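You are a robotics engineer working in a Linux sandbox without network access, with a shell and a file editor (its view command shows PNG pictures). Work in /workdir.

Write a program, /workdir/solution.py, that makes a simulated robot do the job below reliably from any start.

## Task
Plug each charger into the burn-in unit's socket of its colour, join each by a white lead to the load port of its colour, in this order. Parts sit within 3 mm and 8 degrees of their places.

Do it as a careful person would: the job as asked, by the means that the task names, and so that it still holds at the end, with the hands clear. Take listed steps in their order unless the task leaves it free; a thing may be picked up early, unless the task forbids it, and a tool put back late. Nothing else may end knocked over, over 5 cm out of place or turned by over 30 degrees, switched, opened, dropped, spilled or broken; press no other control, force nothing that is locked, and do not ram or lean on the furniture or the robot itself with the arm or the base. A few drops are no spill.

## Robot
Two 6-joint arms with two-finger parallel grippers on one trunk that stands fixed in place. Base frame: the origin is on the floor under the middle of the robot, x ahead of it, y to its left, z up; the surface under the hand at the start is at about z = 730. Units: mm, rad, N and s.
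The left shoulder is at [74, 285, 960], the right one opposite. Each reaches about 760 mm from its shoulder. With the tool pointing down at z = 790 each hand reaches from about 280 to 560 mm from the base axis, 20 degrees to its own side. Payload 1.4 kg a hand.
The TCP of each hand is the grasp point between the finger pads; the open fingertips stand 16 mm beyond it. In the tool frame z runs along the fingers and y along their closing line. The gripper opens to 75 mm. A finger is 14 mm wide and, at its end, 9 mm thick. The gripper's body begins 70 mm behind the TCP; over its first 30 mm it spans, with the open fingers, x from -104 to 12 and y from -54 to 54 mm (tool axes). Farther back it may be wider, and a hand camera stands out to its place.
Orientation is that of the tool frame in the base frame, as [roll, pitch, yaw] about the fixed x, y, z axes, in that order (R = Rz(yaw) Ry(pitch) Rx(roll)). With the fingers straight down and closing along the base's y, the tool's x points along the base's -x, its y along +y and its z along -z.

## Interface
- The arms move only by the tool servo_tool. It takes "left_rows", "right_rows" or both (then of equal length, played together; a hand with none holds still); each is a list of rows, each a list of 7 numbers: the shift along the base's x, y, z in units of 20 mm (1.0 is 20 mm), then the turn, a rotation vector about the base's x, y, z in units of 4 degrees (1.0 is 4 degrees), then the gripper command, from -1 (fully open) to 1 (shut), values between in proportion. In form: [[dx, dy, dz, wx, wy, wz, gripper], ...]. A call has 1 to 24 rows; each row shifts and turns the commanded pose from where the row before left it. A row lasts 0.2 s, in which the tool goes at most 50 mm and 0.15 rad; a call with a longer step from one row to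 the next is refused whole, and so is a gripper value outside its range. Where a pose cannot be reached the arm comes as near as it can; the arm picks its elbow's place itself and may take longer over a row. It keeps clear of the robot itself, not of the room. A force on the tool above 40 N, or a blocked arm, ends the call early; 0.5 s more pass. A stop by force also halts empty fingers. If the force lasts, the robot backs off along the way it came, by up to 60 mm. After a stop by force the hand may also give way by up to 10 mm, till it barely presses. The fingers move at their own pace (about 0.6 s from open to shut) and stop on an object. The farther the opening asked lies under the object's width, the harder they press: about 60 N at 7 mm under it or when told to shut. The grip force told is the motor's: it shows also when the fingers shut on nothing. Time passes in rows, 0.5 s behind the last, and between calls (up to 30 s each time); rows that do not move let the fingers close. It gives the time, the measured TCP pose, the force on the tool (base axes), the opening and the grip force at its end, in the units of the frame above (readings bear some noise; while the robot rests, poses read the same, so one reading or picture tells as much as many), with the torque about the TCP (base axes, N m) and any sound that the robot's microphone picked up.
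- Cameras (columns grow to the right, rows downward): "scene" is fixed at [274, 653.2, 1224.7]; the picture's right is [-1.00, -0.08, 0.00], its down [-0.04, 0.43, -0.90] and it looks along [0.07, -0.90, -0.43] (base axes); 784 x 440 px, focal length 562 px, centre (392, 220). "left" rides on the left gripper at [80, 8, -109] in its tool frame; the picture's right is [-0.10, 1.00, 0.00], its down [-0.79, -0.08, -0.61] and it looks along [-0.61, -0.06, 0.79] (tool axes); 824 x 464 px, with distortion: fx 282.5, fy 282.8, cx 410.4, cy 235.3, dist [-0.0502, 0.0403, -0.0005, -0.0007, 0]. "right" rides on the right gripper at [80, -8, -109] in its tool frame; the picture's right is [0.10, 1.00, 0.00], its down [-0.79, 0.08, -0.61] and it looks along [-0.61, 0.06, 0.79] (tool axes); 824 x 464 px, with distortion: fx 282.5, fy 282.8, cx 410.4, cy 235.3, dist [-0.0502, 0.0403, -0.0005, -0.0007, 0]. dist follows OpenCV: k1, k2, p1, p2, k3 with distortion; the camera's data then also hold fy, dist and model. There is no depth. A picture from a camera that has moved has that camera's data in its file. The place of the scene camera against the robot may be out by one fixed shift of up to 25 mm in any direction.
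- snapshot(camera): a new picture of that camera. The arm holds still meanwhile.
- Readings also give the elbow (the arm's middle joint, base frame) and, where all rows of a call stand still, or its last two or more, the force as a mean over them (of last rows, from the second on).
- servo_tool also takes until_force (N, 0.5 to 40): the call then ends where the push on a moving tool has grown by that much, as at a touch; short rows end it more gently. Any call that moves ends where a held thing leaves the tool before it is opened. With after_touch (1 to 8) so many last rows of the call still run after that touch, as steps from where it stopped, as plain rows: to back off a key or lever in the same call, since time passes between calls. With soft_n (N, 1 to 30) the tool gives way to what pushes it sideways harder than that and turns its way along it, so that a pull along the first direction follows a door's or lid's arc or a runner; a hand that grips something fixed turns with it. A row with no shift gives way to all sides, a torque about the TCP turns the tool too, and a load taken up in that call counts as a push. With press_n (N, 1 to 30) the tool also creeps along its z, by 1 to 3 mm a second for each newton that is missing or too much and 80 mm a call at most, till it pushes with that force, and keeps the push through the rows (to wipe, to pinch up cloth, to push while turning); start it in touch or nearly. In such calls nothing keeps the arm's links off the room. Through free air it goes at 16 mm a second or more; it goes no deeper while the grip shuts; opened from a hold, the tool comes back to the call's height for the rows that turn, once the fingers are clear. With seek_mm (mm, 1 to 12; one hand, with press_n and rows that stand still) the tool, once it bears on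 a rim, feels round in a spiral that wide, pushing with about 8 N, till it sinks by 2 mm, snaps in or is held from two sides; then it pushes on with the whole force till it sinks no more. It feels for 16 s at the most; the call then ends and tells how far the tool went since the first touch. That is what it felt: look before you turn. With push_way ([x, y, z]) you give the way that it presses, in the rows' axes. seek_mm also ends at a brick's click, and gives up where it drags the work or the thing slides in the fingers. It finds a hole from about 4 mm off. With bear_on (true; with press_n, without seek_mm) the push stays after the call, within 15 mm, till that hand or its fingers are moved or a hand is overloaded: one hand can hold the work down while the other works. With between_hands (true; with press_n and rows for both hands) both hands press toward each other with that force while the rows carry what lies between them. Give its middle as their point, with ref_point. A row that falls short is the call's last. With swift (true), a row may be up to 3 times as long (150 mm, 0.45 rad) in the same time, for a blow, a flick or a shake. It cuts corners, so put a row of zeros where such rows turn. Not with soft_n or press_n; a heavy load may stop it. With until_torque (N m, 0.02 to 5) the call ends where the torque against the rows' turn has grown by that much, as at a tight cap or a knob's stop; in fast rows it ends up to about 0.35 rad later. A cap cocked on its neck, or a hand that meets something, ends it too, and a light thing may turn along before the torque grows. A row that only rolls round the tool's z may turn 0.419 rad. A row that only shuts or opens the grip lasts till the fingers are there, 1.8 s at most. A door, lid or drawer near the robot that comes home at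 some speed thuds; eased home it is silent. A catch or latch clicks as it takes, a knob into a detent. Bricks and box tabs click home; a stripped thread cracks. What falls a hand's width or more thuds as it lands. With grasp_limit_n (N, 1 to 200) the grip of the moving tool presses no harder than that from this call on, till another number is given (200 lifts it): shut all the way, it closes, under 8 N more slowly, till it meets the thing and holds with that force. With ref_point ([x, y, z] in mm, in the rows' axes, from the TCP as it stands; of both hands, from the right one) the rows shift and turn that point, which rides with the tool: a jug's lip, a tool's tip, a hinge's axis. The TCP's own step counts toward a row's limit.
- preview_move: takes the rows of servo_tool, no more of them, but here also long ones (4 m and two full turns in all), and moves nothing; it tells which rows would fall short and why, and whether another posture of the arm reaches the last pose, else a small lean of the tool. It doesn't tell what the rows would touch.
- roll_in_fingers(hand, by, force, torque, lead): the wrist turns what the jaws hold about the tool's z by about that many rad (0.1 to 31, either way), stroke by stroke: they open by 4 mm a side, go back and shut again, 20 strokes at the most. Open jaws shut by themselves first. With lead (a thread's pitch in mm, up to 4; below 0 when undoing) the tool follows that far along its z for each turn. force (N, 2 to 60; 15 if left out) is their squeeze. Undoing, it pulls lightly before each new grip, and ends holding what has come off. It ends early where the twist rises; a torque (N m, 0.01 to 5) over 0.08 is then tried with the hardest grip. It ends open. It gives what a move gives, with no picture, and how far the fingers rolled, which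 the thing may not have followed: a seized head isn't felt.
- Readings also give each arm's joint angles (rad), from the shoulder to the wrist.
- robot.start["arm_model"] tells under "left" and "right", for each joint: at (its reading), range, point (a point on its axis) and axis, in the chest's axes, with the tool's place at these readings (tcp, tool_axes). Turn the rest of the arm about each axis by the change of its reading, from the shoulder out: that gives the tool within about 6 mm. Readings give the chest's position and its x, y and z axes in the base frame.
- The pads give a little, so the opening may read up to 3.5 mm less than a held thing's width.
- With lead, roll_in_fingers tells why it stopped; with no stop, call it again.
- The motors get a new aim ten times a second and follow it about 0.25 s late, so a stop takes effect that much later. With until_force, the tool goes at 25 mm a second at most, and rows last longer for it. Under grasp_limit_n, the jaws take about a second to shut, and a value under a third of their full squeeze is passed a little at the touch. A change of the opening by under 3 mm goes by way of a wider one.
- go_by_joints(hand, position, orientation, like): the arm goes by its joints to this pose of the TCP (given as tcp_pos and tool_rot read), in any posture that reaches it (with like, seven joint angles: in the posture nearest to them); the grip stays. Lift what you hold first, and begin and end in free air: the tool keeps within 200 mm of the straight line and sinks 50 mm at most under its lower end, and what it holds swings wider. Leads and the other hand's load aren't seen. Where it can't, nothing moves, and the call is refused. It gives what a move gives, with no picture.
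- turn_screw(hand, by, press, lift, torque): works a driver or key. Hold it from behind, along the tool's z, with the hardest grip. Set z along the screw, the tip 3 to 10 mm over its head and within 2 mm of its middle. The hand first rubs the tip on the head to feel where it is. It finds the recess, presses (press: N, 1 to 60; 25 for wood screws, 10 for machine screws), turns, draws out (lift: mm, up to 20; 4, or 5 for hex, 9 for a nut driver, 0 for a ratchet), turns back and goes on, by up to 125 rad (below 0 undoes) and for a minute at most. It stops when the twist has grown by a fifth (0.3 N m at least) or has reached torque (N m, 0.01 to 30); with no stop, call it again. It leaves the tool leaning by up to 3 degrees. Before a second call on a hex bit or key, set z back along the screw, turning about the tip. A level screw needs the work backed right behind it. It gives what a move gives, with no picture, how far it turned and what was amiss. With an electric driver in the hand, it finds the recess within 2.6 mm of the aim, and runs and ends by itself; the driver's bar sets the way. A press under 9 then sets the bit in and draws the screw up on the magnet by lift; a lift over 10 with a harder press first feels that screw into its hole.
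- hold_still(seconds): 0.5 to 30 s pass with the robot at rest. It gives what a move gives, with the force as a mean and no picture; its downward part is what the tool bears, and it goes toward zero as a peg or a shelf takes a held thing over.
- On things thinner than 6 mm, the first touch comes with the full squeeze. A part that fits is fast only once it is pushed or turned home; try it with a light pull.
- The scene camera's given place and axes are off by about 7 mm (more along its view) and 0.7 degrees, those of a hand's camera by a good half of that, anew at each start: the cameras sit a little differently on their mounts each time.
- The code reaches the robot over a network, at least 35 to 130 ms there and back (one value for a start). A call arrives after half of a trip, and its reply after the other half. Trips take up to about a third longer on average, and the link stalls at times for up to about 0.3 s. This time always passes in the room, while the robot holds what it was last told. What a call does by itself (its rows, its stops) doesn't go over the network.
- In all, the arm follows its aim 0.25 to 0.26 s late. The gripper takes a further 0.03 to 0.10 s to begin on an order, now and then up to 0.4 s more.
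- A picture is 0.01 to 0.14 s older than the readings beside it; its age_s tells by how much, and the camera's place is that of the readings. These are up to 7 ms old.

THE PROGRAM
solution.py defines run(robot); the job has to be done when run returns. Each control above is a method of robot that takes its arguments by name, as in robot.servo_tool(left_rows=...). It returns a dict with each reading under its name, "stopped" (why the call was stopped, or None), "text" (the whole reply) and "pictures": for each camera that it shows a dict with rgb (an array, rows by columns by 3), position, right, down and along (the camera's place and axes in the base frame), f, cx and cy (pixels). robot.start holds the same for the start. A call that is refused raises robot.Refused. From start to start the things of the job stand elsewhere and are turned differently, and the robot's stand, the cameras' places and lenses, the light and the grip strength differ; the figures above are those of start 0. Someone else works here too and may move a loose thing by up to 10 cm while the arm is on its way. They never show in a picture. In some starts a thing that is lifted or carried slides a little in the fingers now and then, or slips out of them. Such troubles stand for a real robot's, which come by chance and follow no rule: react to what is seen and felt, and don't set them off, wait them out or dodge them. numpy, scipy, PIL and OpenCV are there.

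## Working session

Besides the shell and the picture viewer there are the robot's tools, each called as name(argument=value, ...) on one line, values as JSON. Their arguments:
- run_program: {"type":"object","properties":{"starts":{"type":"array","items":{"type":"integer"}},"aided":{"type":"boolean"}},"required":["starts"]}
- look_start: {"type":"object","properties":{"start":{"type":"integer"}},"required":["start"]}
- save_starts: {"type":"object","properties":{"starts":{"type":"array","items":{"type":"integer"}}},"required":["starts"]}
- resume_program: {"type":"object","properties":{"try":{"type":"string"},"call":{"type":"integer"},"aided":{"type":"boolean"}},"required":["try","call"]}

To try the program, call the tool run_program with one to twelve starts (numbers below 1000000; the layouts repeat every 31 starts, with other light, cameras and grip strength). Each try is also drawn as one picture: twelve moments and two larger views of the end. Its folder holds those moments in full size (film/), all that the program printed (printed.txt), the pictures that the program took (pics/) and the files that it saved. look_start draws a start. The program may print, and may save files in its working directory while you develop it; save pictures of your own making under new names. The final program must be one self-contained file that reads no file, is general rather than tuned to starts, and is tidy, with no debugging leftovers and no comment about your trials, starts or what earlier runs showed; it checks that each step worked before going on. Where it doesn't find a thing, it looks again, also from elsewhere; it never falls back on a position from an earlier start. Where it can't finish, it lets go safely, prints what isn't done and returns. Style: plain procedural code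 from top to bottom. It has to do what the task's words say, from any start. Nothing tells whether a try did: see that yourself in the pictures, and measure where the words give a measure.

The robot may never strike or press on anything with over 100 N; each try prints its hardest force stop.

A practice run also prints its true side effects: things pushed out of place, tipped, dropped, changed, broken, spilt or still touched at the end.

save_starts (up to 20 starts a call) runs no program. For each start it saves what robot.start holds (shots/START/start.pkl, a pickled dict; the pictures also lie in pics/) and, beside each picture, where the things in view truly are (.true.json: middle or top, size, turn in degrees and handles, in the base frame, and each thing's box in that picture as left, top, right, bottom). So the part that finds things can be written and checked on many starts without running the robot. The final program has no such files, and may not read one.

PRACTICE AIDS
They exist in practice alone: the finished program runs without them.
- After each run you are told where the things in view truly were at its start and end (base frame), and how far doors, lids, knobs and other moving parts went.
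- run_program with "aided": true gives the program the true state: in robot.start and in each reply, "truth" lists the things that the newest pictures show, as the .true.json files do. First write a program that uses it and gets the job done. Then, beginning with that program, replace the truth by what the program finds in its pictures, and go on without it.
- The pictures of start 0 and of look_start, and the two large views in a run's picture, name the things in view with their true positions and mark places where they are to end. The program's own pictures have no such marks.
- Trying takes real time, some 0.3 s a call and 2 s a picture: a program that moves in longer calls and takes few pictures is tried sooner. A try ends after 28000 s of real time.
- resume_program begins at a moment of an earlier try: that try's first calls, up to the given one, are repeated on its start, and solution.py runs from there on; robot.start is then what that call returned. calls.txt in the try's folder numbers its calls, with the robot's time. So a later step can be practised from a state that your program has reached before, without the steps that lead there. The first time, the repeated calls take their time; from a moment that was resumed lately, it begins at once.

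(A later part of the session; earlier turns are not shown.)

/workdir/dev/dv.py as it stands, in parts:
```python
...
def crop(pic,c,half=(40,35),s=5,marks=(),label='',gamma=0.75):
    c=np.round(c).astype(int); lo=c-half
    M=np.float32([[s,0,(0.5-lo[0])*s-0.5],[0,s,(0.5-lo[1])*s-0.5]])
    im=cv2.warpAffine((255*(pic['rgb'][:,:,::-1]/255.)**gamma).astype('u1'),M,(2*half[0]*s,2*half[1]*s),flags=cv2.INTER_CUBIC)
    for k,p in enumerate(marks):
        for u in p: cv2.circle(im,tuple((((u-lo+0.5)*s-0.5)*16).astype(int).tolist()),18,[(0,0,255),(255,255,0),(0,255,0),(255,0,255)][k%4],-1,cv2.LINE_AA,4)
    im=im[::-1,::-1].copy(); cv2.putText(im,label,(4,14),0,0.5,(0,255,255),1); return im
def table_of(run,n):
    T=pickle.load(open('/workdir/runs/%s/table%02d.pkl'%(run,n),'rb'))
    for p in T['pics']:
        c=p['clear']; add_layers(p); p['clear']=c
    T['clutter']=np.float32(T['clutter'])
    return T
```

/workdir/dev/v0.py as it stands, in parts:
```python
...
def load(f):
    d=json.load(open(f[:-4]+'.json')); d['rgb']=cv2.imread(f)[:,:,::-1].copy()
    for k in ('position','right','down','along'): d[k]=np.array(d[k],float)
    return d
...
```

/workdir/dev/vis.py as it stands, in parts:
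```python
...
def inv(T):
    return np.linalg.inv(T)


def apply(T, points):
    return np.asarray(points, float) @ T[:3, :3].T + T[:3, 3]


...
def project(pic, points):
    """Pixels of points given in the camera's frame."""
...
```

run_program(starts=[19,31,34,35,38,40,41,42,43,46,47,49], aided=true)

```text
start 19: the program ran to its end; ended at 1259 s after 585 calls; force stops 0; side effects: none; picture: runs/021_start19/film.png
truly, at the start (base frame, mm): yellow charger middle [507.0, -91.0, 740.0], turned -95.0 degrees; blue charger middle [488.0, -331.0, 740.0], turned -123.0 degrees; orange charger middle [508.0, 43.0, 740.0], turned -103.0 degrees; purple charger middle [501.0, -26.0, 740.0], turned -90.0 degrees; pink charger middle [499.0, -254.0, 740.0], turned -98.0 degrees; white lead middle [363.0, 139.0, 732.0]; wide usb plug middle [446.0, 123.0, 735.0], turned -125.0 degrees; narrow usb plug middle [421.0, 90.0, 735.0], turned -125.0 degrees; white lead middle [323.0, -7.0, 733.0]; wide usb plug middle [401.0, 20.0, 735.0], turned -86.0 degrees; narrow usb plug middle [403.0, -22.0, 735.0], turned -86.0 degrees; white lead middle [335.0, -110.0, 733.0]; wide usb plug middle [417.0, -111.0, 735.0], turned -106.0 degrees; narrow usb plug middle [405.0, -151.0, 735.0], turned -106.0 degrees; white lead middle [312.0, -219.0, 733.0]; wide usb plug middle [394.0, -222.0, 735.0], turned -108.0 degrees
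truly, at the end (base frame, mm): yellow charger middle [556.0, 96.0, 757.0], turned -90.0 degrees; blue charger middle [556.0, -8.0, 757.0], turned -90.0 degrees; orange charger middle [555.0, -112.0, 757.0], turned -90.0 degrees; purple charger middle [556.0, -216.0, 757.0], turned -90.0 degrees; pink charger middle [556.0, -320.0, 757.0], turned -90.0 degrees; white lead middle [464.0, 51.0, 743.0]; wide usb plug middle [512.0, 96.0, 755.0], turned -90.0 degrees; narrow usb plug middle [555.0, 48.0, 758.0], turned -90.0 degrees; white lead middle [461.0, -48.0, 746.0]; wide usb plug middle [512.0, -8.0, 758.0], turned -90.0 degrees; narrow usb plug middle [555.0, -56.0, 757.0], turned -90.0 degrees; white lead middle [460.0, -152.0, 745.0]; wide usb plug middle [511.0, -112.0, 758.0], turned -90.0 degrees; narrow usb plug middle [555.0, -160.0, 757.0], turned -90.0 degrees; white lead middle [459.0, -253.0, 745.0]; wide usb plug middle [512.0, -216.0, 758.0], turned -90.0 degrees
All five chargers are plugged in and joined to their load ports.

start 31: the program ran to its end; ended at 1789 s after 866 calls; force stops 0; side effects: none; picture: runs/021_start31/film.png
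truly, at the start (base frame, mm): yellow charger middle [513.0, -128.0, 740.0], turned -67.0 degrees; blue charger middle [503.0, -332.0, 740.0], turned -87.0 degrees; orange charger middle [493.0, 44.0, 740.0], turned -122.0 degrees; purple charger middle [507.0, -26.0, 740.0], turned -87.0 degrees; pink charger middle [516.0, -240.0, 740.0], turned -94.0 degrees; white lead middle [381.0, 133.0, 733.0]; wide usb plug middle [463.0, 146.0, 735.0], turned -96.0 degrees; narrow usb plug middle [457.0, 104.0, 735.0], turned -96.0 degrees; white lead middle [312.0, -32.0, 733.0]; wide usb plug middle [379.0, 16.0, 735.0], turned -69.0 degrees; narrow usb plug middle [393.0, -24.0, 735.0], turned -69.0 degrees; white lead middle [319.0, -143.0, 733.0]; wide usb plug middle [401.0, -134.0, 735.0], turned -99.0 degrees; narrow usb plug middle [393.0, -175.0, 735.0], turned -99.0 degrees; white lead middle [317.0, -255.0, 733.0]; wide usb plug middle [393.0, -220.0, 735.0], turned -81.0 degrees
truly, at the end (base frame, mm): yellow charger middle [556.0, 96.0, 757.0], turned -90.0 degrees; blue charger middle [555.0, -8.0, 758.0], turned -91.0 degrees; orange charger middle [556.0, -112.0, 757.0], turned -90.0 degrees; purple charger middle [555.0, -216.0, 756.0], turned -90.0 degrees; pink charger middle [556.0, -320.0, 756.0], turned -90.0 degrees; white lead middle [461.0, 53.0, 746.0]; wide usb plug middle [512.0, 96.0, 758.0], turned -90.0 degrees; narrow usb plug middle [554.0, 48.0, 757.0], turned -89.0 degrees; white lead middle [462.0, -51.0, 745.0]; wide usb plug middle [512.0, -7.0, 758.0], turned -91.0 degrees; narrow usb plug middle [554.0, -56.0, 757.0], turned -89.0 degrees; white lead middle [461.0, -151.0, 745.0]; wide usb plug middle [512.0, -112.0, 758.0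], turned -90.0 degrees; narrow usb plug middle [555.0, -160.0, 757.0], turned -90.0 degrees; white lead middle [473.0, -272.0, 746.0]; wide usb plug middle [510.0, -216.0, 754.0], turned -90.0 degrees
All five chargers are plugged in and joined to their load ports.

start 34: the program ran to its end; ended at 1553 s after 713 calls; force stops 0; side effects: none; picture: runs/021_start34/film.png
truly, at the start (base frame, mm): yellow charger middle [486.0, -138.0, 740.0], turned -99.0 degrees; blue charger middle [500.0, -321.0, 740.0], turned -51.0 degrees; orange charger middle [488.0, 66.0, 740.0], turned -92.0 degrees; purple charger middle [497.0, -58.0, 740.0], turned -119.0 degrees; pink charger middle [522.0, -251.0, 740.0], turned -91.0 degrees; white lead middle [336.0, 95.0, 733.0]; wide usb plug middle [409.0, 135.0, 735.0], turned -76.0 degrees; narrow usb plug middle [417.0, 93.0, 735.0], turned -76.0 degrees; white lead middle [342.0, -22.0, 733.0]; wide usb plug middle [421.0, 0.0, 735.0], turned -89.0 degrees; narrow usb plug middle [420.0, -42.0, 735.0], turned -89.0 degrees; white lead middle [310.0, -124.0, 733.0]; wide usb plug middle [391.0, -113.0, 735.0], turned -97.0 degrees; narrow usb plug middle [385.0, -154.0, 735.0], turned -97.0 degrees; white lead middle [332.0, -227.0, 733.0]; wide usb plug middle [410.0, -201.0, 735.0], turned -87.0 degrees
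truly, at the end (base frame, mm): yellow charger middle [556.0, 96.0, 757.0], turned -90.0 degrees; blue charger middle [556.0, -8.0, 757.0], turned -90.0 degrees; orange charger middle [556.0, -112.0, 757.0], turned -90.0 degrees; purple charger middle [556.0, -216.0, 757.0], turned -90.0 degrees; pink charger middle [556.0, -320.0, 757.0], turned -90.0 degrees; white lead middle [463.0, 51.0, 745.0]; wide usb plug middle [512.0, 96.0, 757.0], turned -91.0 degrees; narrow usb plug middle [555.0, 48.0, 757.0], turned -89.0 degrees; white lead middle [460.0, -47.0, 745.0]; wide usb plug middle [512.0, -7.0, 756.0], turned -90.0 degrees; narrow usb plug middle [554.0, -56.0, 757.0], turned -90.0 degrees; white lead middle [460.0, -152.0, 747.0]; wide usb plug middle [512.0, -112.0, 758.0], turned -90.0 degrees; narrow usb plug middle [555.0, -160.0, 757.0], turned -89.0 degrees; white lead middle [460.0, -256.0, 746.0]; wide usb plug middle [512.0, -216.0, 758.0], turned -89.0 degrees
All five chargers are plugged in and joined to their load ports.

start 35: the program ran to its end; ended at 1469 s after 687 calls; force stops 0; side effects: none; picture: runs/021_start35/film.png
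truly, at the start (base frame, mm): yellow charger middle [446.0, -225.0, 740.0], turned -106.0 degrees; blue charger middle [454.0, -414.0, 740.0], turned -77.0 degrees; orange charger middle [468.0, -42.0, 740.0], turned -98.0 degrees; purple charger middle [441.0, -133.0, 740.0], turned -90.0 degrees; pink charger middle [466.0, -336.0, 740.0], turned -112.0 degrees; white lead middle [261.0, -81.0, 733.0]; wide usb plug middle [317.0, -21.0, 735.0], turned -59.0 degrees; narrow usb plug middle [338.0, -58.0, 735.0], turned -59.0 degrees; white lead middle [240.0, -169.0, 733.0]; wide usb plug middle [309.0, -124.0, 735.0], turned -72.0 degrees; narrow usb plug middle [321.0, -164.0, 735.0], turned -72.0 degrees; white lead middle [292.0, -276.0, 732.0]; wide usb plug middle [358.0, -231.0, 735.0], turned -65.0 degrees; narrow usb plug middle [375.0, -269.0, 735.0], turned -65.0 degrees; white lead middle [248.0, -354.0, 733.0]; wide usb plug middle [311.0, -301.0, 735.0], turned -65.0 degrees
truly, at the end (base frame, mm): yellow charger middle [506.0, -4.0, 757.0], turned -90.0 degrees; blue charger middle [506.0, -108.0, 757.0], turned -90.0 degrees; orange charger middle [506.0, -212.0, 757.0], turned -90.0 degrees; purple charger middle [506.0, -316.0, 757.0], turned -90.0 degrees; pink charger middle [505.0, -420.0, 757.0], turned -90.0 degrees; white lead middle [410.0, -43.0, 746.0]; wide usb plug middle [462.0, -3.0, 757.0], turned -90.0 degrees; narrow usb plug middle [505.0, -52.0, 757.0], turned -90.0 degrees; white lead middle [410.0, -147.0, 746.0]; wide usb plug middle [461.0, -107.0, 758.0], turned -90.0 degrees; narrow usb plug middle [505.0, -156.0, 758.0], turned -90.0 degrees; white lead middle [409.0, -244.0, 746.0]; wide usb plug middle [462.0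, -212.0, 757.0], turned -90.0 degrees; narrow usb plug middle [505.0, -260.0, 758.0], turned -90.0 degrees; white lead middle [410.0, -357.0, 745.0]; wide usb plug middle [462.0, -317.0, 758.0], turned -89.0 degrees
All five chargers are plugged in and joined to their load ports.

start 38: the program ran to its end; ended at 1301 s after 640 calls; force stops 0; side effects: none; picture: runs/021_start38/film.png
truly, at the start (base frame, mm): yellow charger middle [449.0, -198.0, 740.0], turned -92.0 degrees; blue charger middle [440.0, -400.0, 740.0], turned -98.0 degrees; orange charger middle [465.0, -21.0, 740.0], turned -84.0 degrees; purple charger middle [465.0, -114.0, 740.0], turned -74.0 degrees; pink charger middle [459.0, -332.0, 740.0], turned -89.0 degrees; white lead middle [270.0, -54.0, 733.0]; wide usb plug middle [329.0, 3.0, 735.0], turned -61.0 degrees; narrow usb plug middle [349.0, -34.0, 735.0], turned -61.0 degrees; white lead middle [265.0, -137.0, 733.0]; wide usb plug middle [343.0, -110.0, 735.0], turned -86.0 degrees; narrow usb plug middle [344.0, -152.0, 735.0], turned -86.0 degrees; white lead middle [256.0, -200.0, 733.0]; wide usb plug middle [337.0, -213.0, 735.0], turned -114.0 degrees; narrow usb plug middle [319.0, -251.0, 735.0], turned -114.0 degrees; white lead middle [279.0, -328.0, 733.0]; wide usb plug middle [361.0, -319.0, 735.0], turned -99.0 degrees
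truly, at the end (base frame, mm): yellow charger middle [506.0, -4.0, 757.0], turned -90.0 degrees; blue charger middle [506.0, -108.0, 757.0], turned -91.0 degrees; orange charger middle [505.0, -212.0, 757.0], turned -90.0 degrees; purple charger middle [505.0, -316.0, 757.0], turned -89.0 degrees; pink charger middle [506.0, -420.0, 757.0], turned -90.0 degrees; white lead middle [410.0, -42.0, 745.0]; wide usb plug middle [462.0, -4.0, 757.0], turned -90.0 degrees; narrow usb plug middle [505.0, -52.0, 757.0], turned -90.0 degrees; white lead middle [410.0, -147.0, 746.0]; wide usb plug middle [462.0, -107.0, 758.0], turned -91.0 degrees; narrow usb plug middle [505.0, -156.0, 757.0], turned -90.0 degrees; white lead middle [410.0, -249.0, 745.0]; wide usb plug middle [462.0, -212.0, 757.0], turned -90.0 degrees; narrow usb plug middle [505.0, -260.0, 757.0], turned -90.0 degrees; white lead middle [410.0, -359.0, 746.0]; wide usb plug middle [461.0, -317.0, 756.0], turned -89.0 degrees
All five chargers are plugged in and joined to their load ports.

start 40: the program ran to its end; ended at 1060 s after 535 calls; force stops 0; side effects: none; picture: runs/021_start40/film.png
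truly, at the start (base frame, mm): yellow charger middle [493.0, -97.0, 740.0], turned -85.0 degrees; blue charger middle [514.0, -324.0, 740.0], turned -74.0 degrees; orange charger middle [480.0, 41.0, 740.0], turned -91.0 degrees; purple charger middle [492.0, -29.0, 740.0], turned -89.0 degrees; pink charger middle [491.0, -232.0, 740.0], turned -80.0 degrees; white lead middle [253.0, 69.0, 733.0]; wide usb plug middle [336.0, 70.0, 735.0], turned -104.0 degrees; narrow usb plug middle [324.0, 30.0, 735.0], turned -104.0 degrees; white lead middle [301.0, -71.0, 733.0]; wide usb plug middle [369.0, -25.0, 735.0], turned -71.0 degrees; narrow usb plug middle [382.0, -65.0, 735.0], turned -71.0 degrees; white lead middle [322.0, -154.0, 733.0]; wide usb plug middle [402.0, -132.0, 735.0], turned -90.0 degrees; narrow usb plug middle [401.0, -175.0, 735.0], turned -90.0 degrees; white lead middle [314.0, -286.0, 733.0]; wide usb plug middle [379.0, -235.0, 735.0], turned -67.0 degrees
truly, at the end (base frame, mm): yellow charger middle [556.0, 96.0, 757.0], turned -90.0 degrees; blue charger middle [556.0, -8.0, 757.0], turned -91.0 degrees; orange charger middle [555.0, -112.0, 757.0], turned -89.0 degrees; purple charger middle [556.0, -216.0, 757.0], turned -90.0 degrees; pink charger middle [556.0, -320.0, 757.0], turned -90.0 degrees; white lead middle [460.0, 57.0, 745.0]; wide usb plug middle [512.0, 96.0, 758.0], turned -90.0 degrees; narrow usb plug middle [555.0, 48.0, 757.0], turned -89.0 degrees; white lead middle [460.0, -46.0, 746.0]; wide usb plug middle [511.0, -7.0, 758.0], turned -91.0 degrees; narrow usb plug middle [555.0, -56.0, 758.0], turned -89.0 degrees; white lead middle [460.0, -153.0, 747.0]; wide usb plug middle [512.0, -113.0, 757.0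], turned -89.0 degrees; narrow usb plug middle [555.0, -160.0, 758.0], turned -90.0 degrees; white lead middle [461.0, -255.0, 745.0]; wide usb plug middle [512.0, -216.0, 757.0], turned -90.0 degrees
All five chargers are plugged in and joined to their load ports.

start 41: the program ran to its end; ended at 952 s after 493 calls; force stops 0; side effects: none; picture: runs/021_start41/film.png
truly, at the start (base frame, mm): yellow charger middle [494.0, -233.0, 740.0], turned -115.0 degrees; blue charger middle [522.0, -446.0, 740.0], turned -96.0 degrees; orange charger middle [514.0, -63.0, 740.0], turned -98.0 degrees; purple charger middle [500.0, -154.0, 740.0], turned -66.0 degrees; pink charger middle [510.0, -382.0, 740.0], turned -82.0 degrees; white lead middle [407.0, 62.0, 733.0]; wide usb plug middle [488.0, 51.0, 735.0], turned -113.0 degrees; narrow usb plug middle [471.0, 13.0, 735.0], turned -113.0 degrees; white lead middle [340.0, -16.0, 733.0]; wide usb plug middle [420.0, -36.0, 735.0], turned -119.0 degrees; narrow usb plug middle [398.0, -72.0, 735.0], turned -119.0 degrees; white lead middle [299.0, -197.0, 733.0]; wide usb plug middle [380.0, -181.0, 735.0], turned -94.0 degrees; narrow usb plug middle [376.0, -223.0, 735.0], turned -94.0 degrees; white lead middle [349.0, -322.0, 733.0]; wide usb plug middle [431.0, -320.0, 735.0], turned -104.0 degrees
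truly, at the end (base frame, mm): yellow charger middle [556.0, -4.0, 758.0], turned -90.0 degrees; blue charger middle [556.0, -108.0, 757.0], turned -91.0 degrees; orange charger middle [556.0, -212.0, 758.0], turned -90.0 degrees; purple charger middle [556.0, -316.0, 757.0], turned -90.0 degrees; pink charger middle [556.0, -420.0, 757.0], turned -90.0 degrees; white lead middle [462.0, -45.0, 744.0]; wide usb plug middle [512.0, -3.0, 758.0], turned -91.0 degrees; narrow usb plug middle [555.0, -52.0, 757.0], turned -90.0 degrees; white lead middle [461.0, -149.0, 745.0]; wide usb plug middle [512.0, -106.0, 758.0], turned -92.0 degrees; narrow usb plug middle [554.0, -156.0, 757.0], turned -89.0 degrees; white lead middle [462.0, -256.0, 745.0]; wide usb plug middle [512.0, -212.0, 758.0], turned -90.0 degrees; narrow usb plug middle [555.0, -260.0, 757.0], turned -89.0 degrees; white lead middle [460.0, -356.0, 746.0]; wide usb plug middle [512.0, -316.0, 758.0], turned -90.0 degrees
All five chargers are plugged in and joined to their load ports.

start 42: the program ran to its end; ended at 1174 s after 556 calls; force stops 0; side effects: none; picture: runs/021_start42/film.png
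truly, at the start (base frame, mm): yellow charger middle [502.0, -148.0, 740.0], turned -103.0 degrees; blue charger middle [498.0, -313.0, 740.0], turned -80.0 degrees; orange charger middle [505.0, 57.0, 740.0], turned -108.0 degrees; purple charger middle [500.0, -46.0, 740.0], turned -106.0 degrees; pink charger middle [512.0, -235.0, 740.0], turned -96.0 degrees; white lead middle [297.0, 87.0, 733.0]; wide usb plug middle [375.0, 114.0, 735.0], turned -87.0 degrees; narrow usb plug middle [376.0, 71.0, 735.0], turned -87.0 degrees; white lead middle [309.0, -15.0, 733.0]; wide usb plug middle [390.0, 15.0, 735.0], turned -77.0 degrees; narrow usb plug middle [384.0, -27.0, 735.0], turned -84.0 degrees; white lead middle [328.0, -103.0, 733.0]; wide usb plug middle [405.0, -125.0, 735.0], turned -118.0 degrees; narrow usb plug middle [386.0, -161.0, 735.0], turned -122.0 degrees; white lead middle [356.0, -215.0, 733.0]; wide usb plug middle [436.0, -232.0, 735.0], turned -117.0 degrees
truly, at the end (base frame, mm): yellow charger middle [556.0, 96.0, 757.0], turned -90.0 degrees; blue charger middle [556.0, -8.0, 757.0], turned -90.0 degrees; orange charger middle [555.0, -112.0, 757.0], turned -90.0 degrees; purple charger middle [556.0, -216.0, 757.0], turned -90.0 degrees; pink charger middle [556.0, -320.0, 757.0], turned -90.0 degrees; white lead middle [460.0, 60.0, 745.0]; wide usb plug middle [512.0, 97.0, 757.0], turned -92.0 degrees; narrow usb plug middle [555.0, 48.0, 757.0], turned -90.0 degrees; white lead middle [461.0, -47.0, 746.0]; wide usb plug middle [512.0, -8.0, 758.0], turned -90.0 degrees; narrow usb plug middle [555.0, -56.0, 757.0], turned -90.0 degrees; white lead middle [460.0, -152.0, 745.0]; wide usb plug middle [511.0, -112.0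, 757.0], turned -89.0 degrees; narrow usb plug middle [555.0, -160.0, 758.0], turned -89.0 degrees; white lead middle [460.0, -256.0, 748.0]; wide usb plug middle [512.0, -216.0, 758.0], turned -90.0 degrees
All five chargers are plugged in and joined to their load ports.

start 43: the program ran to its end; ended at 1274 s after 647 calls; force stops 0; side effects: none; picture: runs/021_start43/film.png
truly, at the start (base frame, mm): yellow charger middle [519.0, -155.0, 740.0], turned -100.0 degrees; blue charger middle [511.0, -340.0, 740.0], turned -121.0 degrees; orange charger middle [487.0, 69.0, 740.0], turned -104.0 degrees; purple charger middle [483.0, -83.0, 740.0], turned -87.0 degrees; pink charger middle [517.0, -242.0, 740.0], turned -100.0 degrees; white lead middle [305.0, 85.0, 733.0]; wide usb plug middle [379.0, 121.0, 735.0], turned -80.0 degrees; narrow usb plug middle [386.0, 79.0, 735.0], turned -80.0 degrees; white lead middle [295.0, -24.0, 733.0]; wide usb plug middle [376.0, -15.0, 735.0], turned -99.0 degrees; narrow usb plug middle [369.0, -56.0, 735.0], turned -99.0 degrees; white lead middle [326.0, -106.0, 733.0]; wide usb plug middle [408.0, -107.0, 735.0], turned -106.0 degrees; narrow usb plug middle [396.0, -147.0, 735.0], turned -106.0 degrees; white lead middle [328.0, -195.0, 733.0]; wide usb plug middle [410.0, -193.0, 735.0], turned -104.0 degrees
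truly, at the end (base frame, mm): yellow charger middle [556.0, 96.0, 757.0], turned -90.0 degrees; blue charger middle [556.0, -8.0, 757.0], turned -90.0 degrees; orange charger middle [556.0, -112.0, 757.0], turned -90.0 degrees; purple charger middle [556.0, -216.0, 758.0], turned -90.0 degrees; pink charger middle [555.0, -320.0, 757.0], turned -90.0 degrees; white lead middle [460.0, 57.0, 745.0]; wide usb plug middle [512.0, 96.0, 758.0], turned -90.0 degrees; narrow usb plug middle [555.0, 47.0, 757.0], turned -89.0 degrees; white lead middle [460.0, -46.0, 745.0]; wide usb plug middle [512.0, -8.0, 757.0], turned -90.0 degrees; narrow usb plug middle [555.0, -56.0, 758.0], turned -90.0 degrees; white lead middle [461.0, -152.0, 746.0]; wide usb plug middle [512.0, -112.0, 756.0], turned -90.0 degrees; narrow usb plug middle [555.0, -160.0, 758.0], turned -90.0 degrees; white lead middle [460.0, -256.0, 745.0]; wide usb plug middle [512.0, -216.0, 758.0], turned -90.0 degrees
All five chargers are plugged in and joined to their load ports.

start 46: the program ran to its end; ended at 1356 s after 698 calls; force stops 0; side effects: none; picture: runs/021_start46/film.png
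truly, at the start (base frame, mm): yellow charger middle [489.0, -132.0, 740.0], turned -105.0 degrees; blue charger middle [508.0, -306.0, 740.0], turned -74.0 degrees; orange charger middle [496.0, 34.0, 740.0], turned -99.0 degrees; purple charger middle [502.0, -52.0, 740.0], turned -88.0 degrees; pink charger middle [497.0, -235.0, 740.0], turned -104.0 degrees; white lead middle [423.0, 132.0, 733.0]; wide usb plug middle [506.0, 128.0, 735.0], turned -108.0 degrees; narrow usb plug middle [492.0, 88.0, 735.0], turned -108.0 degrees; white lead middle [348.0, -26.0, 733.0]; wide usb plug middle [423.0, 7.0, 735.0], turned -81.0 degrees; narrow usb plug middle [428.0, -34.0, 735.0], turned -81.0 degrees; white lead middle [330.0, -105.0, 733.0]; wide usb plug middle [412.0, -104.0, 735.0], turned -105.0 degrees; narrow usb plug middle [400.0, -144.0, 735.0], turned -105.0 degrees; white lead middle [310.0, -212.0, 733.0]; wide usb plug middle [392.0, -214.0, 735.0], turned -106.0 degrees
truly, at the end (base frame, mm): yellow charger middle [556.0, 96.0, 757.0], turned -90.0 degrees; blue charger middle [556.0, -8.0, 757.0], turned -90.0 degrees; orange charger middle [556.0, -112.0, 757.0], turned -90.0 degrees; purple charger middle [556.0, -216.0, 757.0], turned -90.0 degrees; pink charger middle [556.0, -320.0, 757.0], turned -90.0 degrees; white lead middle [466.0, 46.0, 744.0]; wide usb plug middle [512.0, 96.0, 757.0], turned -90.0 degrees; narrow usb plug middle [555.0, 48.0, 757.0], turned -90.0 degrees; white lead middle [460.0, -48.0, 747.0]; wide usb plug middle [512.0, -8.0, 757.0], turned -90.0 degrees; narrow usb plug middle [555.0, -56.0, 758.0], turned -90.0 degrees; white lead middle [460.0, -152.0, 744.0]; wide usb plug middle [512.0, -112.0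, 756.0], turned -90.0 degrees; narrow usb plug middle [555.0, -160.0, 757.0], turned -90.0 degrees; white lead middle [459.0, -256.0, 748.0]; wide usb plug middle [512.0, -216.0, 758.0], turned -89.0 degrees
All five chargers are plugged in and joined to their load ports.

start 47: the program ran to its end; ended at 1432 s after 699 calls; force stops 0; side effects: none; picture: runs/021_start47/film.png
truly, at the start (base frame, mm): yellow charger middle [491.0, -111.0, 740.0], turned -78.0 degrees; blue charger middle [518.0, -327.0, 740.0], turned -87.0 degrees; orange charger middle [510.0, 65.0, 740.0], turned -78.0 degrees; purple charger middle [519.0, -47.0, 740.0], turned -80.0 degrees; pink charger middle [512.0, -206.0, 740.0], turned -65.0 degrees; white lead middle [353.0, 94.0, 733.0]; wide usb plug middle [435.0, 83.0, 735.0], turned -113.0 degrees; narrow usb plug middle [418.0, 45.0, 735.0], turned -113.0 degrees; white lead middle [284.0, -42.0, 733.0]; wide usb plug middle [356.0, -4.0, 735.0], turned -77.0 degrees; narrow usb plug middle [364.0, -45.0, 735.0], turned -77.0 degrees; white lead middle [338.0, -158.0, 733.0]; wide usb plug middle [411.0, -122.0, 735.0], turned -79.0 degrees; narrow usb plug middle [418.0, -163.0, 735.0], turned -79.0 degrees; white lead middle [353.0, -215.0, 733.0]; wide usb plug middle [434.0, -203.0, 735.0], turned -97.0 degrees
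truly, at the end (base frame, mm): yellow charger middle [556.0, 96.0, 757.0], turned -90.0 degrees; blue charger middle [556.0, -8.0, 757.0], turned -90.0 degrees; orange charger middle [556.0, -112.0, 758.0], turned -90.0 degrees; purple charger middle [556.0, -216.0, 757.0], turned -90.0 degrees; pink charger middle [556.0, -320.0, 757.0], turned -90.0 degrees; white lead middle [460.0, 60.0, 744.0]; wide usb plug middle [512.0, 96.0, 756.0], turned -90.0 degrees; narrow usb plug middle [555.0, 48.0, 757.0], turned -89.0 degrees; white lead middle [460.0, -45.0, 744.0]; wide usb plug middle [512.0, -7.0, 756.0], turned -90.0 degrees; narrow usb plug middle [555.0, -56.0, 757.0], turned -90.0 degrees; white lead middle [460.0, -151.0, 747.0]; wide usb plug middle [512.0, -112.0, 758.0], turned -91.0 degrees; narrow usb plug middle [554.0, -160.0, 758.0], turned -90.0 degrees; white lead middle [460.0, -256.0, 748.0]; wide usb plug middle [512.0, -216.0, 758.0], turned -89.0 degrees
All five chargers are plugged in and joined to their load ports.

start 49: the program ran to its end; ended at 1308 s after 645 calls; force stops 0; side effects: none; picture: runs/021_start49/film.png
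truly, at the start (base frame, mm): yellow charger middle [513.0, -117.0, 740.0], turned -79.0 degrees; blue charger middle [496.0, -329.0, 740.0], turned -91.0 degrees; orange charger middle [516.0, 38.0, 740.0], turned -90.0 degrees; purple charger middle [484.0, -23.0, 740.0], turned -86.0 degrees; pink charger middle [491.0, -256.0, 740.0], turned -69.0 degrees; white lead middle [369.0, 26.0, 733.0]; wide usb plug middle [420.0, 90.0, 735.0], turned -53.0 degrees; narrow usb plug middle [444.0, 56.0, 735.0], turned -54.0 degrees; white lead middle [305.0, 3.0, 733.0]; wide usb plug middle [382.0, 33.0, 736.0], turned -84.0 degrees; narrow usb plug middle [385.0, -9.0, 735.0], turned -83.0 degrees; white lead middle [348.0, -71.0, 733.0]; wide usb plug middle [430.0, -76.0, 735.0], turned -108.0 degrees; narrow usb plug middle [415.0, -115.0, 735.0], turned -108.0 degrees; white lead middle [291.0, -226.0, 733.0]; wide usb plug middle [370.0, -204.0, 735.0], turned -90.0 degrees
truly, at the end (base frame, mm): yellow charger middle [556.0, 96.0, 757.0], turned -90.0 degrees; blue charger middle [556.0, -8.0, 758.0], turned -90.0 degrees; orange charger middle [556.0, -112.0, 757.0], turned -90.0 degrees; purple charger middle [556.0, -216.0, 757.0], turned -90.0 degrees; pink charger middle [556.0, -320.0, 757.0], turned -90.0 degrees; white lead middle [460.0, 57.0, 745.0]; wide usb plug middle [512.0, 96.0, 758.0], turned -91.0 degrees; narrow usb plug middle [555.0, 48.0, 757.0], turned -90.0 degrees; white lead middle [462.0, -50.0, 746.0]; wide usb plug middle [512.0, -7.0, 759.0], turned -91.0 degrees; narrow usb plug middle [554.0, -56.0, 757.0], turned -90.0 degrees; white lead middle [462.0, -155.0, 746.0]; wide usb plug middle [512.0, -112.0, 758.0],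 turned -91.0 degrees; narrow usb plug middle [555.0, -160.0, 757.0], turned -89.0 degrees; white lead middle [459.0, -254.0, 747.0]; wide usb plug middle [512.0, -216.0, 758.0], turned -90.0 degrees
All five chargers are plugged in and joined to their load ports.
```

```bash
cd /workdir; ls runs | grep 021; ls runs/021_start31 | head -20; cat > dev/t56.py <<'EOF'
import pickle,glob,sys,numpy as np
for d in sorted(glob.glob('/workdir/runs/%s_*'%sys.argv[1])):
    s,L=pickle.load(open(d+'/log.pkl','rb'))
    # truth from the last survey's pictures
    snaps=[r['truth'] for n,k,r in L if n=='snapshot' and 'truth' in r][-5:]
    seen={}
    for tr in snaps:
        for t in tr:
            if 'lead' in t['name'] or not ('usb' in t['name'] or 'charger' in t['name']): continue
            c=np.array(t['centre']); seen[(t['name'][:6],round(c[1]/12))]=(t['name'][:6],c)
    ch=sorted([v for v in seen.values() if v[0][:4] not in('wide','narr')],key=lambda v:-v[1][1])
    x0,y0=max(v[1][0] for v in ch),ch[0][1][1]
    f=lambda kind,dx,dy:' '.join('%d/%d/%d'%(v[1][0]-x0+dx,(v[1][1]-y0+dy+52)%104-52,v[1][2]-757) for v in sorted([v for v in seen.values() if v[0][:4]==kind],key=lambda v:-v[1][1]))
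    print(d[-7:],'| C',' '.join('%d'%(v[1][0]-x0) for v in ch),'| W',f('wide',44,0),'| N',f('narr',1,48))
EOF
python dev/t56.py 021
```

```text
021_start19
021_start31
021_start34
021_start35
021_start38
021_start40
021_start41
021_start42
021_start43
021_start46
021_start47
021_start49
calls.txt
film
film.png
log.pkl
out.txt
pics
printed.txt
s1.pkl
solution.py
table01.pkl
table02.pkl
table03.pkl
table04.pkl
table05.pkl
table06.pkl
table07.pkl
table08.pkl
table09.pkl
table10.pkl
table11.pkl
start19 | C 0 0 -1 0 0 | W 0/0/-2 0/0/1 -1/0/1 0/0/1 | N 0/0/1 0/0/0 0/0/0
start31 | C 0 -1 0 -1 0 | W 0/0/1 0/1/1 0/0/1 -2/0/-3 | N -1/0/0 -1/0/0 0/0/0
start34 | C 0 0 0 0 0 | W 0/0/0 0/1/-1 0/0/1 0/0/1 | N 0/0/0 -1/0/0 0/0/0
start35 | C 0 0 0 0 -1 | W 0/1/0 -1/1/1 0/0/0 0/-1/1 | N 0/0/0 0/0/1 0/0/1
start38 | C 0 0 -1 -1 0 | W 0/0/0 0/1/1 0/0/0 -1/-1/-1 | N 0/0/0 0/0/0 0/0/0
start40 | C 0 0 -1 0 0 | W 0/0/1 -1/1/1 0/-1/0 0/0/0 | N 0/0/0 0/0/1 0/0/1
start41 | C 0 0 0 0 0 | W 0/1/1 0/2/1 0/0/1 0/0/1 | N 0/0/0 -1/0/0 0/0/0
start42 | C 0 0 -1 0 0 | W 0/1/0 0/0/1 -1/0/0 0/0/1 | N 0/0/0 0/0/0 0/0/1
start43 | C 0 0 0 0 -1 | W 0/0/1 0/0/0 0/0/-1 0/0/1 | N 0/-1/0 0/0/1 0/0/1
start46 | C 0 0 0 0 0 | W 0/0/0 0/0/0 0/0/-1 0/0/1 | N 0/0/0 0/0/1 0/0/0
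start47 | C 0 0 0 0 0 | W 0/0/-1 0/1/-1 0/0/1 0/0/1 | N 0/0/0 0/0/0 -1/0/1
start49 | C 0 0 0 0 0 | W 0/0/1 0/1/2 0/0/1 0/0/1 | N 0/0/0 -1/0/0 0/0/0
```

```bash
cd /workdir; python dev/ev.py 021_start31 021_start34 | sed -E 's/( S\.[0-9]+){3,}/ S*/' | cut -c1-230
```

```text
== 021_start31
10   S right charger pink [ -40 -128 -4. ] [ -92. -166. 0.] [-25 0. 160. ] 0 :... G37.3 S.15
31 P charger purple [-48 87 3] to -104 right ov 0 at 0 :... G37.1 H.91(-0.3,-0.9,-0.) -6 4 10 12 15s S.90 S.04
61 P charger blue [ -52 -219 2] to 104 right ov 4 at 0 :
61   S right charger blue [ -52 -219 2] [-50. 92. 0.] [-25 0. 160. ] 1 :... G37.1 S.20
83 P charger pink [ -91 -166 -0. ] to -208 right ov 0 at 0 :... G37.1 H.95(-0.3,-0.5,-0.4) -6 4 9 12 12 16s S.89 S.06
115 P charger blue [-50. 92 0] to 104 right ov 0 at 1 :... G37.1 H.71(0.3,-1.,0.6) -9 3 9 11 12 16s S.85
147   S left charger orange [-64 149 -32. ] [-74. 84. 0.] [-25 0. 160. ] 0 :.... G37.1 S.22
174 P charger yellow [-44 -11 23] to 208 ov at 0 :
174   S right charger yellow [-44 -11 23] [-60. 167. 0.] [-30 0. 140. ] 0 :... G37.3 S.20
197 P charger orange [-73 85 1] to 0 right ov 0 at 0 :... G37.3 H.98(0.,-0.8,0.1) -7 3 8 11 12 13 16s S.90 S.24
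231 P charger yellow [-59 169 -0. ] to 208 left ov 0 at 1 :... G37.1 H.92(1.,-1.1,-0.2) -9 3 8 11 12 12 16s S.93
STATE s1 call 261 S.00
267 P wide [-166 -212 -25. ] to -208 right ov 0 at 0 :... G15.6 H.00(0.5,-1.4,0.1) -6 4 7 10s S.93 S.31
295 P narrow [-156 -296. -57] to -256 right ov 0 at 0 :... G11.8 H.81(0.,-1.3,-0.2) -7 3 7 8s S.83 S.00
323 P wide [-163 -108 53] to -104 right ov 0 at 0 :... G15.7 H.00(-2.3,-1.1,0.2) -6 3 9s S.89 S.14
349 P narrow [-144 -178 78] to -152 right ov 0 at 0 :..x G11.6 H.75(-1.6,3.2,-9.6) S.14
371 P narrow [-118 -160 19] to -152 right ov 0 at 1 :x S*
385 P narrow [-118 -160 20] to -152 right ov 5 at 2 :
385   S right narrow [-118 -160 20] [-119. -153. 0.] [-18 0. 160. ] 0 :xxx G11.6 S*
413 P narrow [-116 -150 39] to -152 right ov 0 at 3 :xxx G11.5 H.81(-1.,3.,3.5) -6 2 2 2 2 H.69(-1.3,5.9,11.6) S*
455 P narrow [-124. -145. -5] to -152 right ov 3 at 4 :..... G11.7 H.82(-0.1,1.4,-11.9) S*
487 P narrow [-114 -156 -8] to -152 right ov 0 at 5 :... G11.4 H.85(-1.6,-8.4,3.5) S*
515 P narrow [-119 -155 -8] to -152 right ov 0 at 6 :... G11.1 H.80(-0.5,0.6,0.) -6 6 6 7 7 7 7 S*
559 P narrow [ -35 -154 -6] to -152 right ov 0 at 7 :......... G11.2 H.82(-1.4,-8.,7.4) S*
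599 P narrow [-119 -161 171] to -152 ov at 8 :
599   S right narrow [-119 -161 171] [-120. -152. 85] [ -7 -177 0. ] 0 :.xx G11.6 S*
634 P narrow [-113 -153 -42] to -152 right ov 0 at 9 :.x. G11.6 H.85(-1.1,-2.3,0.5) -6 3 3 7 8 8 8 8 8 S.70 8s S.83 S.00
687 P wide [-156. -24 -9] to 0 right ov 0 at 0 :... G15.5 H.00(1.4,-1.5,-0.1) -8 3 6 8 10s S.97 S.20
717 P narrow [-154 -75 -65] to -48 right ov 0 at 0 :... G11.6 H.81(1.,-1.1,0.4) -4 2 6 8s S.81 S.09
745 P narrow [-163 93 21] to 55 right ov 0 at 0 :... G11.5 H.97(-0.8,-1.1,-0.2) -9 2 7s S.76 S.01
771 P wide [-173 143 95. ] to 104 right ov 0 at 0 :... G15.6 H.00(-0.8,-1.4,0.2) -7 4 8 10s S.96 S.24
799 P narrow [-98 215 -4] to 159 left ov 0 at 0 :... G11.5 H.97(-0.1,-1.5,-0.3) -8 3 5 8s S.89 S.00
829 P wide [-88. 259 49] to 208 left ov 0 at 0 :... G15.7 H.00(-2.1,-1.6,-0.1) -5 3 6 10s S*
END 866 1788.9
== 021_start34
10   S right charger pink [ -33 -139. -0] [-134. -193. 0.] [-30 0. 140. ] 0 :... G37.2 S.16
31 P charger purple [-60. 48 -28] to -104 right ov 0 at 0 :... G36.9 H.92(-1.5,-1.4,0.6) -6 3 7 10 11 14 16s S.88 S.04
65 P charger blue [ -58 -200 38] to 104 right ov 0 at 0 :.x S.18
75 P charger pink [-131 -193 0] to -208 right ov 0 at 0 :... G37.2 H.94(1.5,-0.6,0.2) -9 2 7 10 11 12 14 16s S.90 S.23
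111 P charger blue [ -76 -122 57] to 104 right ov 0 at 1 :... G37.1 H.96(-1.3,-2.5,3.1) -7 4 9 10 14 15s S.92
143   S right charger orange [-68 178 -1] [-51. 38. 0.] [-25 0. 160. ] 0 :... G36.8 S.26
164 P charger yellow [-70 -27 -8] to 208 left ov 0 at 0 :..... G37.1 H.00(0.,-0.9,-1.) -2 2 7 9 8 13s S.90 S.19
202 P charger orange [-51 39 1] to 0 right ov 0 at 0 :... G37.0 H.00(-0.6,-1.7,0.2) -7 3 6 10 11 12 16s S.90
STATE s1 call 231 S.00
236 P wide [-116 -282 17] to -208 right ov 0 at 0 :... G15.6 H.98(-0.5,-1.4,-0.) -7 3 6 9s S.88 S.34
264 P narrow [ -97 -319 -38] to -256 right ov 0 at 0 :... G11.7 H.95(-1.4,-2.6,-1.1) -7 2 6 6 6 6 6 6 S.83 7 8 8 8 8 S.89 S.00
323 P wide [-146 -88 2] to -104 right ov 0 at 0 :... G15.6 H.90(-0.1,0.6,-6.2) -7 3 9s S.86 S.10
349 P narrow [-116. -158 -36] to -152 right ov 0 at 0 :... G11.8 H.78(0.4,-1.6,0.5) -8 3 6 7s S.79 S.00
377 P wide [-165 -2 -7. ] to 0 right ov 0 at 0 :... G15.7 H.89(-0.9,-1.6,0.1) -10 3 6 10s S.88 S.12
405 P narrow [-157 -65 -68] to -48 right ov 0 at 0 :... G11.5 H.86(-1.1,-1.2,0.8) -5 2 6s S.81 S.05
431 P wide [-135 112 0] to 105 right ov 0 at 0 :... G15.5 H.00(-0.5,-1.5,0.2) -12 3 8 10s S.96 S.07
459 P narrow [-119 51 -42] to 55 right ov 0 at 0 :... G11.6 H.82(-0.7,-1.8,1.5) -7 2 6s S.90 S.26
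485 P narrow [-138 209 14] to 159 left ov 0 at 0 :... G11.6 H.94(-1.6,-1.6,-1.1) -5 2 4 5 5 5 5 5 H.97(-1.7,-1.5,-1.3) -8 1 2 3 5 5 5 5 5 5 H.00(-1.9,-0.8,-3.7) S.24
553 P narrow [-121 161 2. ] to 159 left ov 0 at 1 :........ S*
584 P narrow [-121 160. -0] to 159 left ov 5 at 2 :
584   S right narrow [-121 160. -0] [-120. 160. 0.] [-18 0. 160. ] 0 :... G11.7 S*
613 P narrow [-122 160 0] to 159 left ov 5 at 3 :... G11.5 H.98(3.,-1.8,-1.6) -6 3 5 5 8s S.74 S.01
645 P wide [-142 260 78] to 208 ov at 0 :
645   S right wide [-142 260 78] [-110. 212. 0.] [-18 0. 160. ] 0 :.... G15.4 S.01
670 P wide [-103 219 23] to 208 left ov 0 at 1 :... G15.9 H.95(-1.9,1.3,-0.5) 0s 3 3 -3 2 5 9s S*
END 713 1553.1
```

View /workdir/runs/021_start31/film.png

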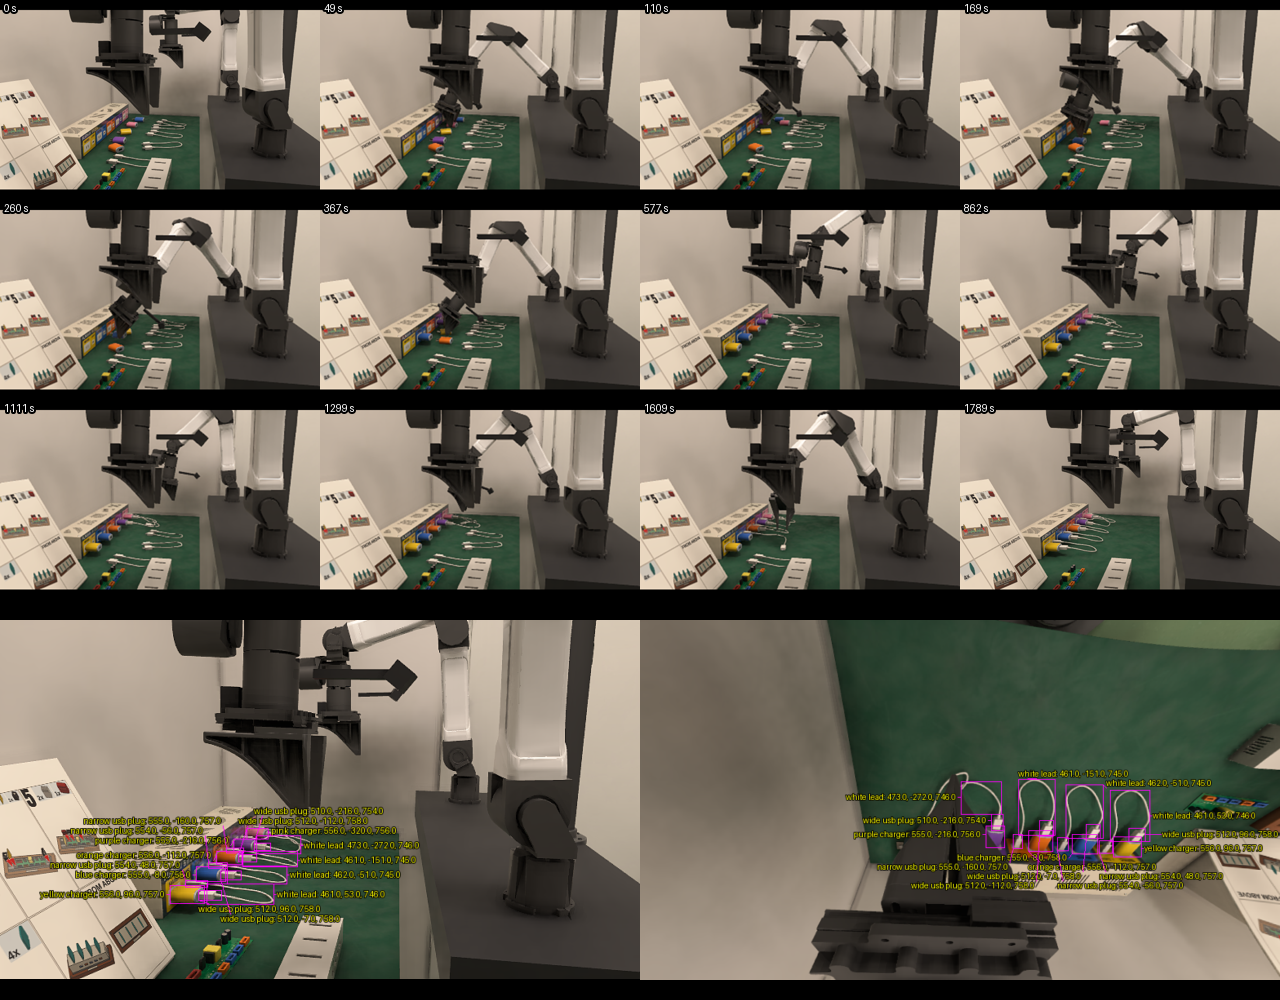

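```bash
cd /workdir; cat > dev/fin.py <<'EOF'
import sys
exec(open('/workdir/dev/dv.py').read())
ims=[]
for d in sorted(glob.glob('/workdir/runs/%s_*'%sys.argv[1])):
    run=os.path.basename(d); n=len(glob.glob(d+'/table*.pkl')); T=table_of(run,n)
    p=min(T['pics'],key=lambda p:abs(p['camera'][1,3]+220))
    u=project(p,apply(inv(p['camera']),(-55,-180,26)))
    ims.append(crop(p,u,(105,70),2,label=run))
while len(ims)%3: ims.append(0*ims[0])
cv2.imwrite('/workdir/dev/m.png',np.vstack([np.hstack(ims[i:i+3]) for i in range(0,len(ims),3)]))
EOF
python dev/fin.py 021
```

```text
(no output)
```

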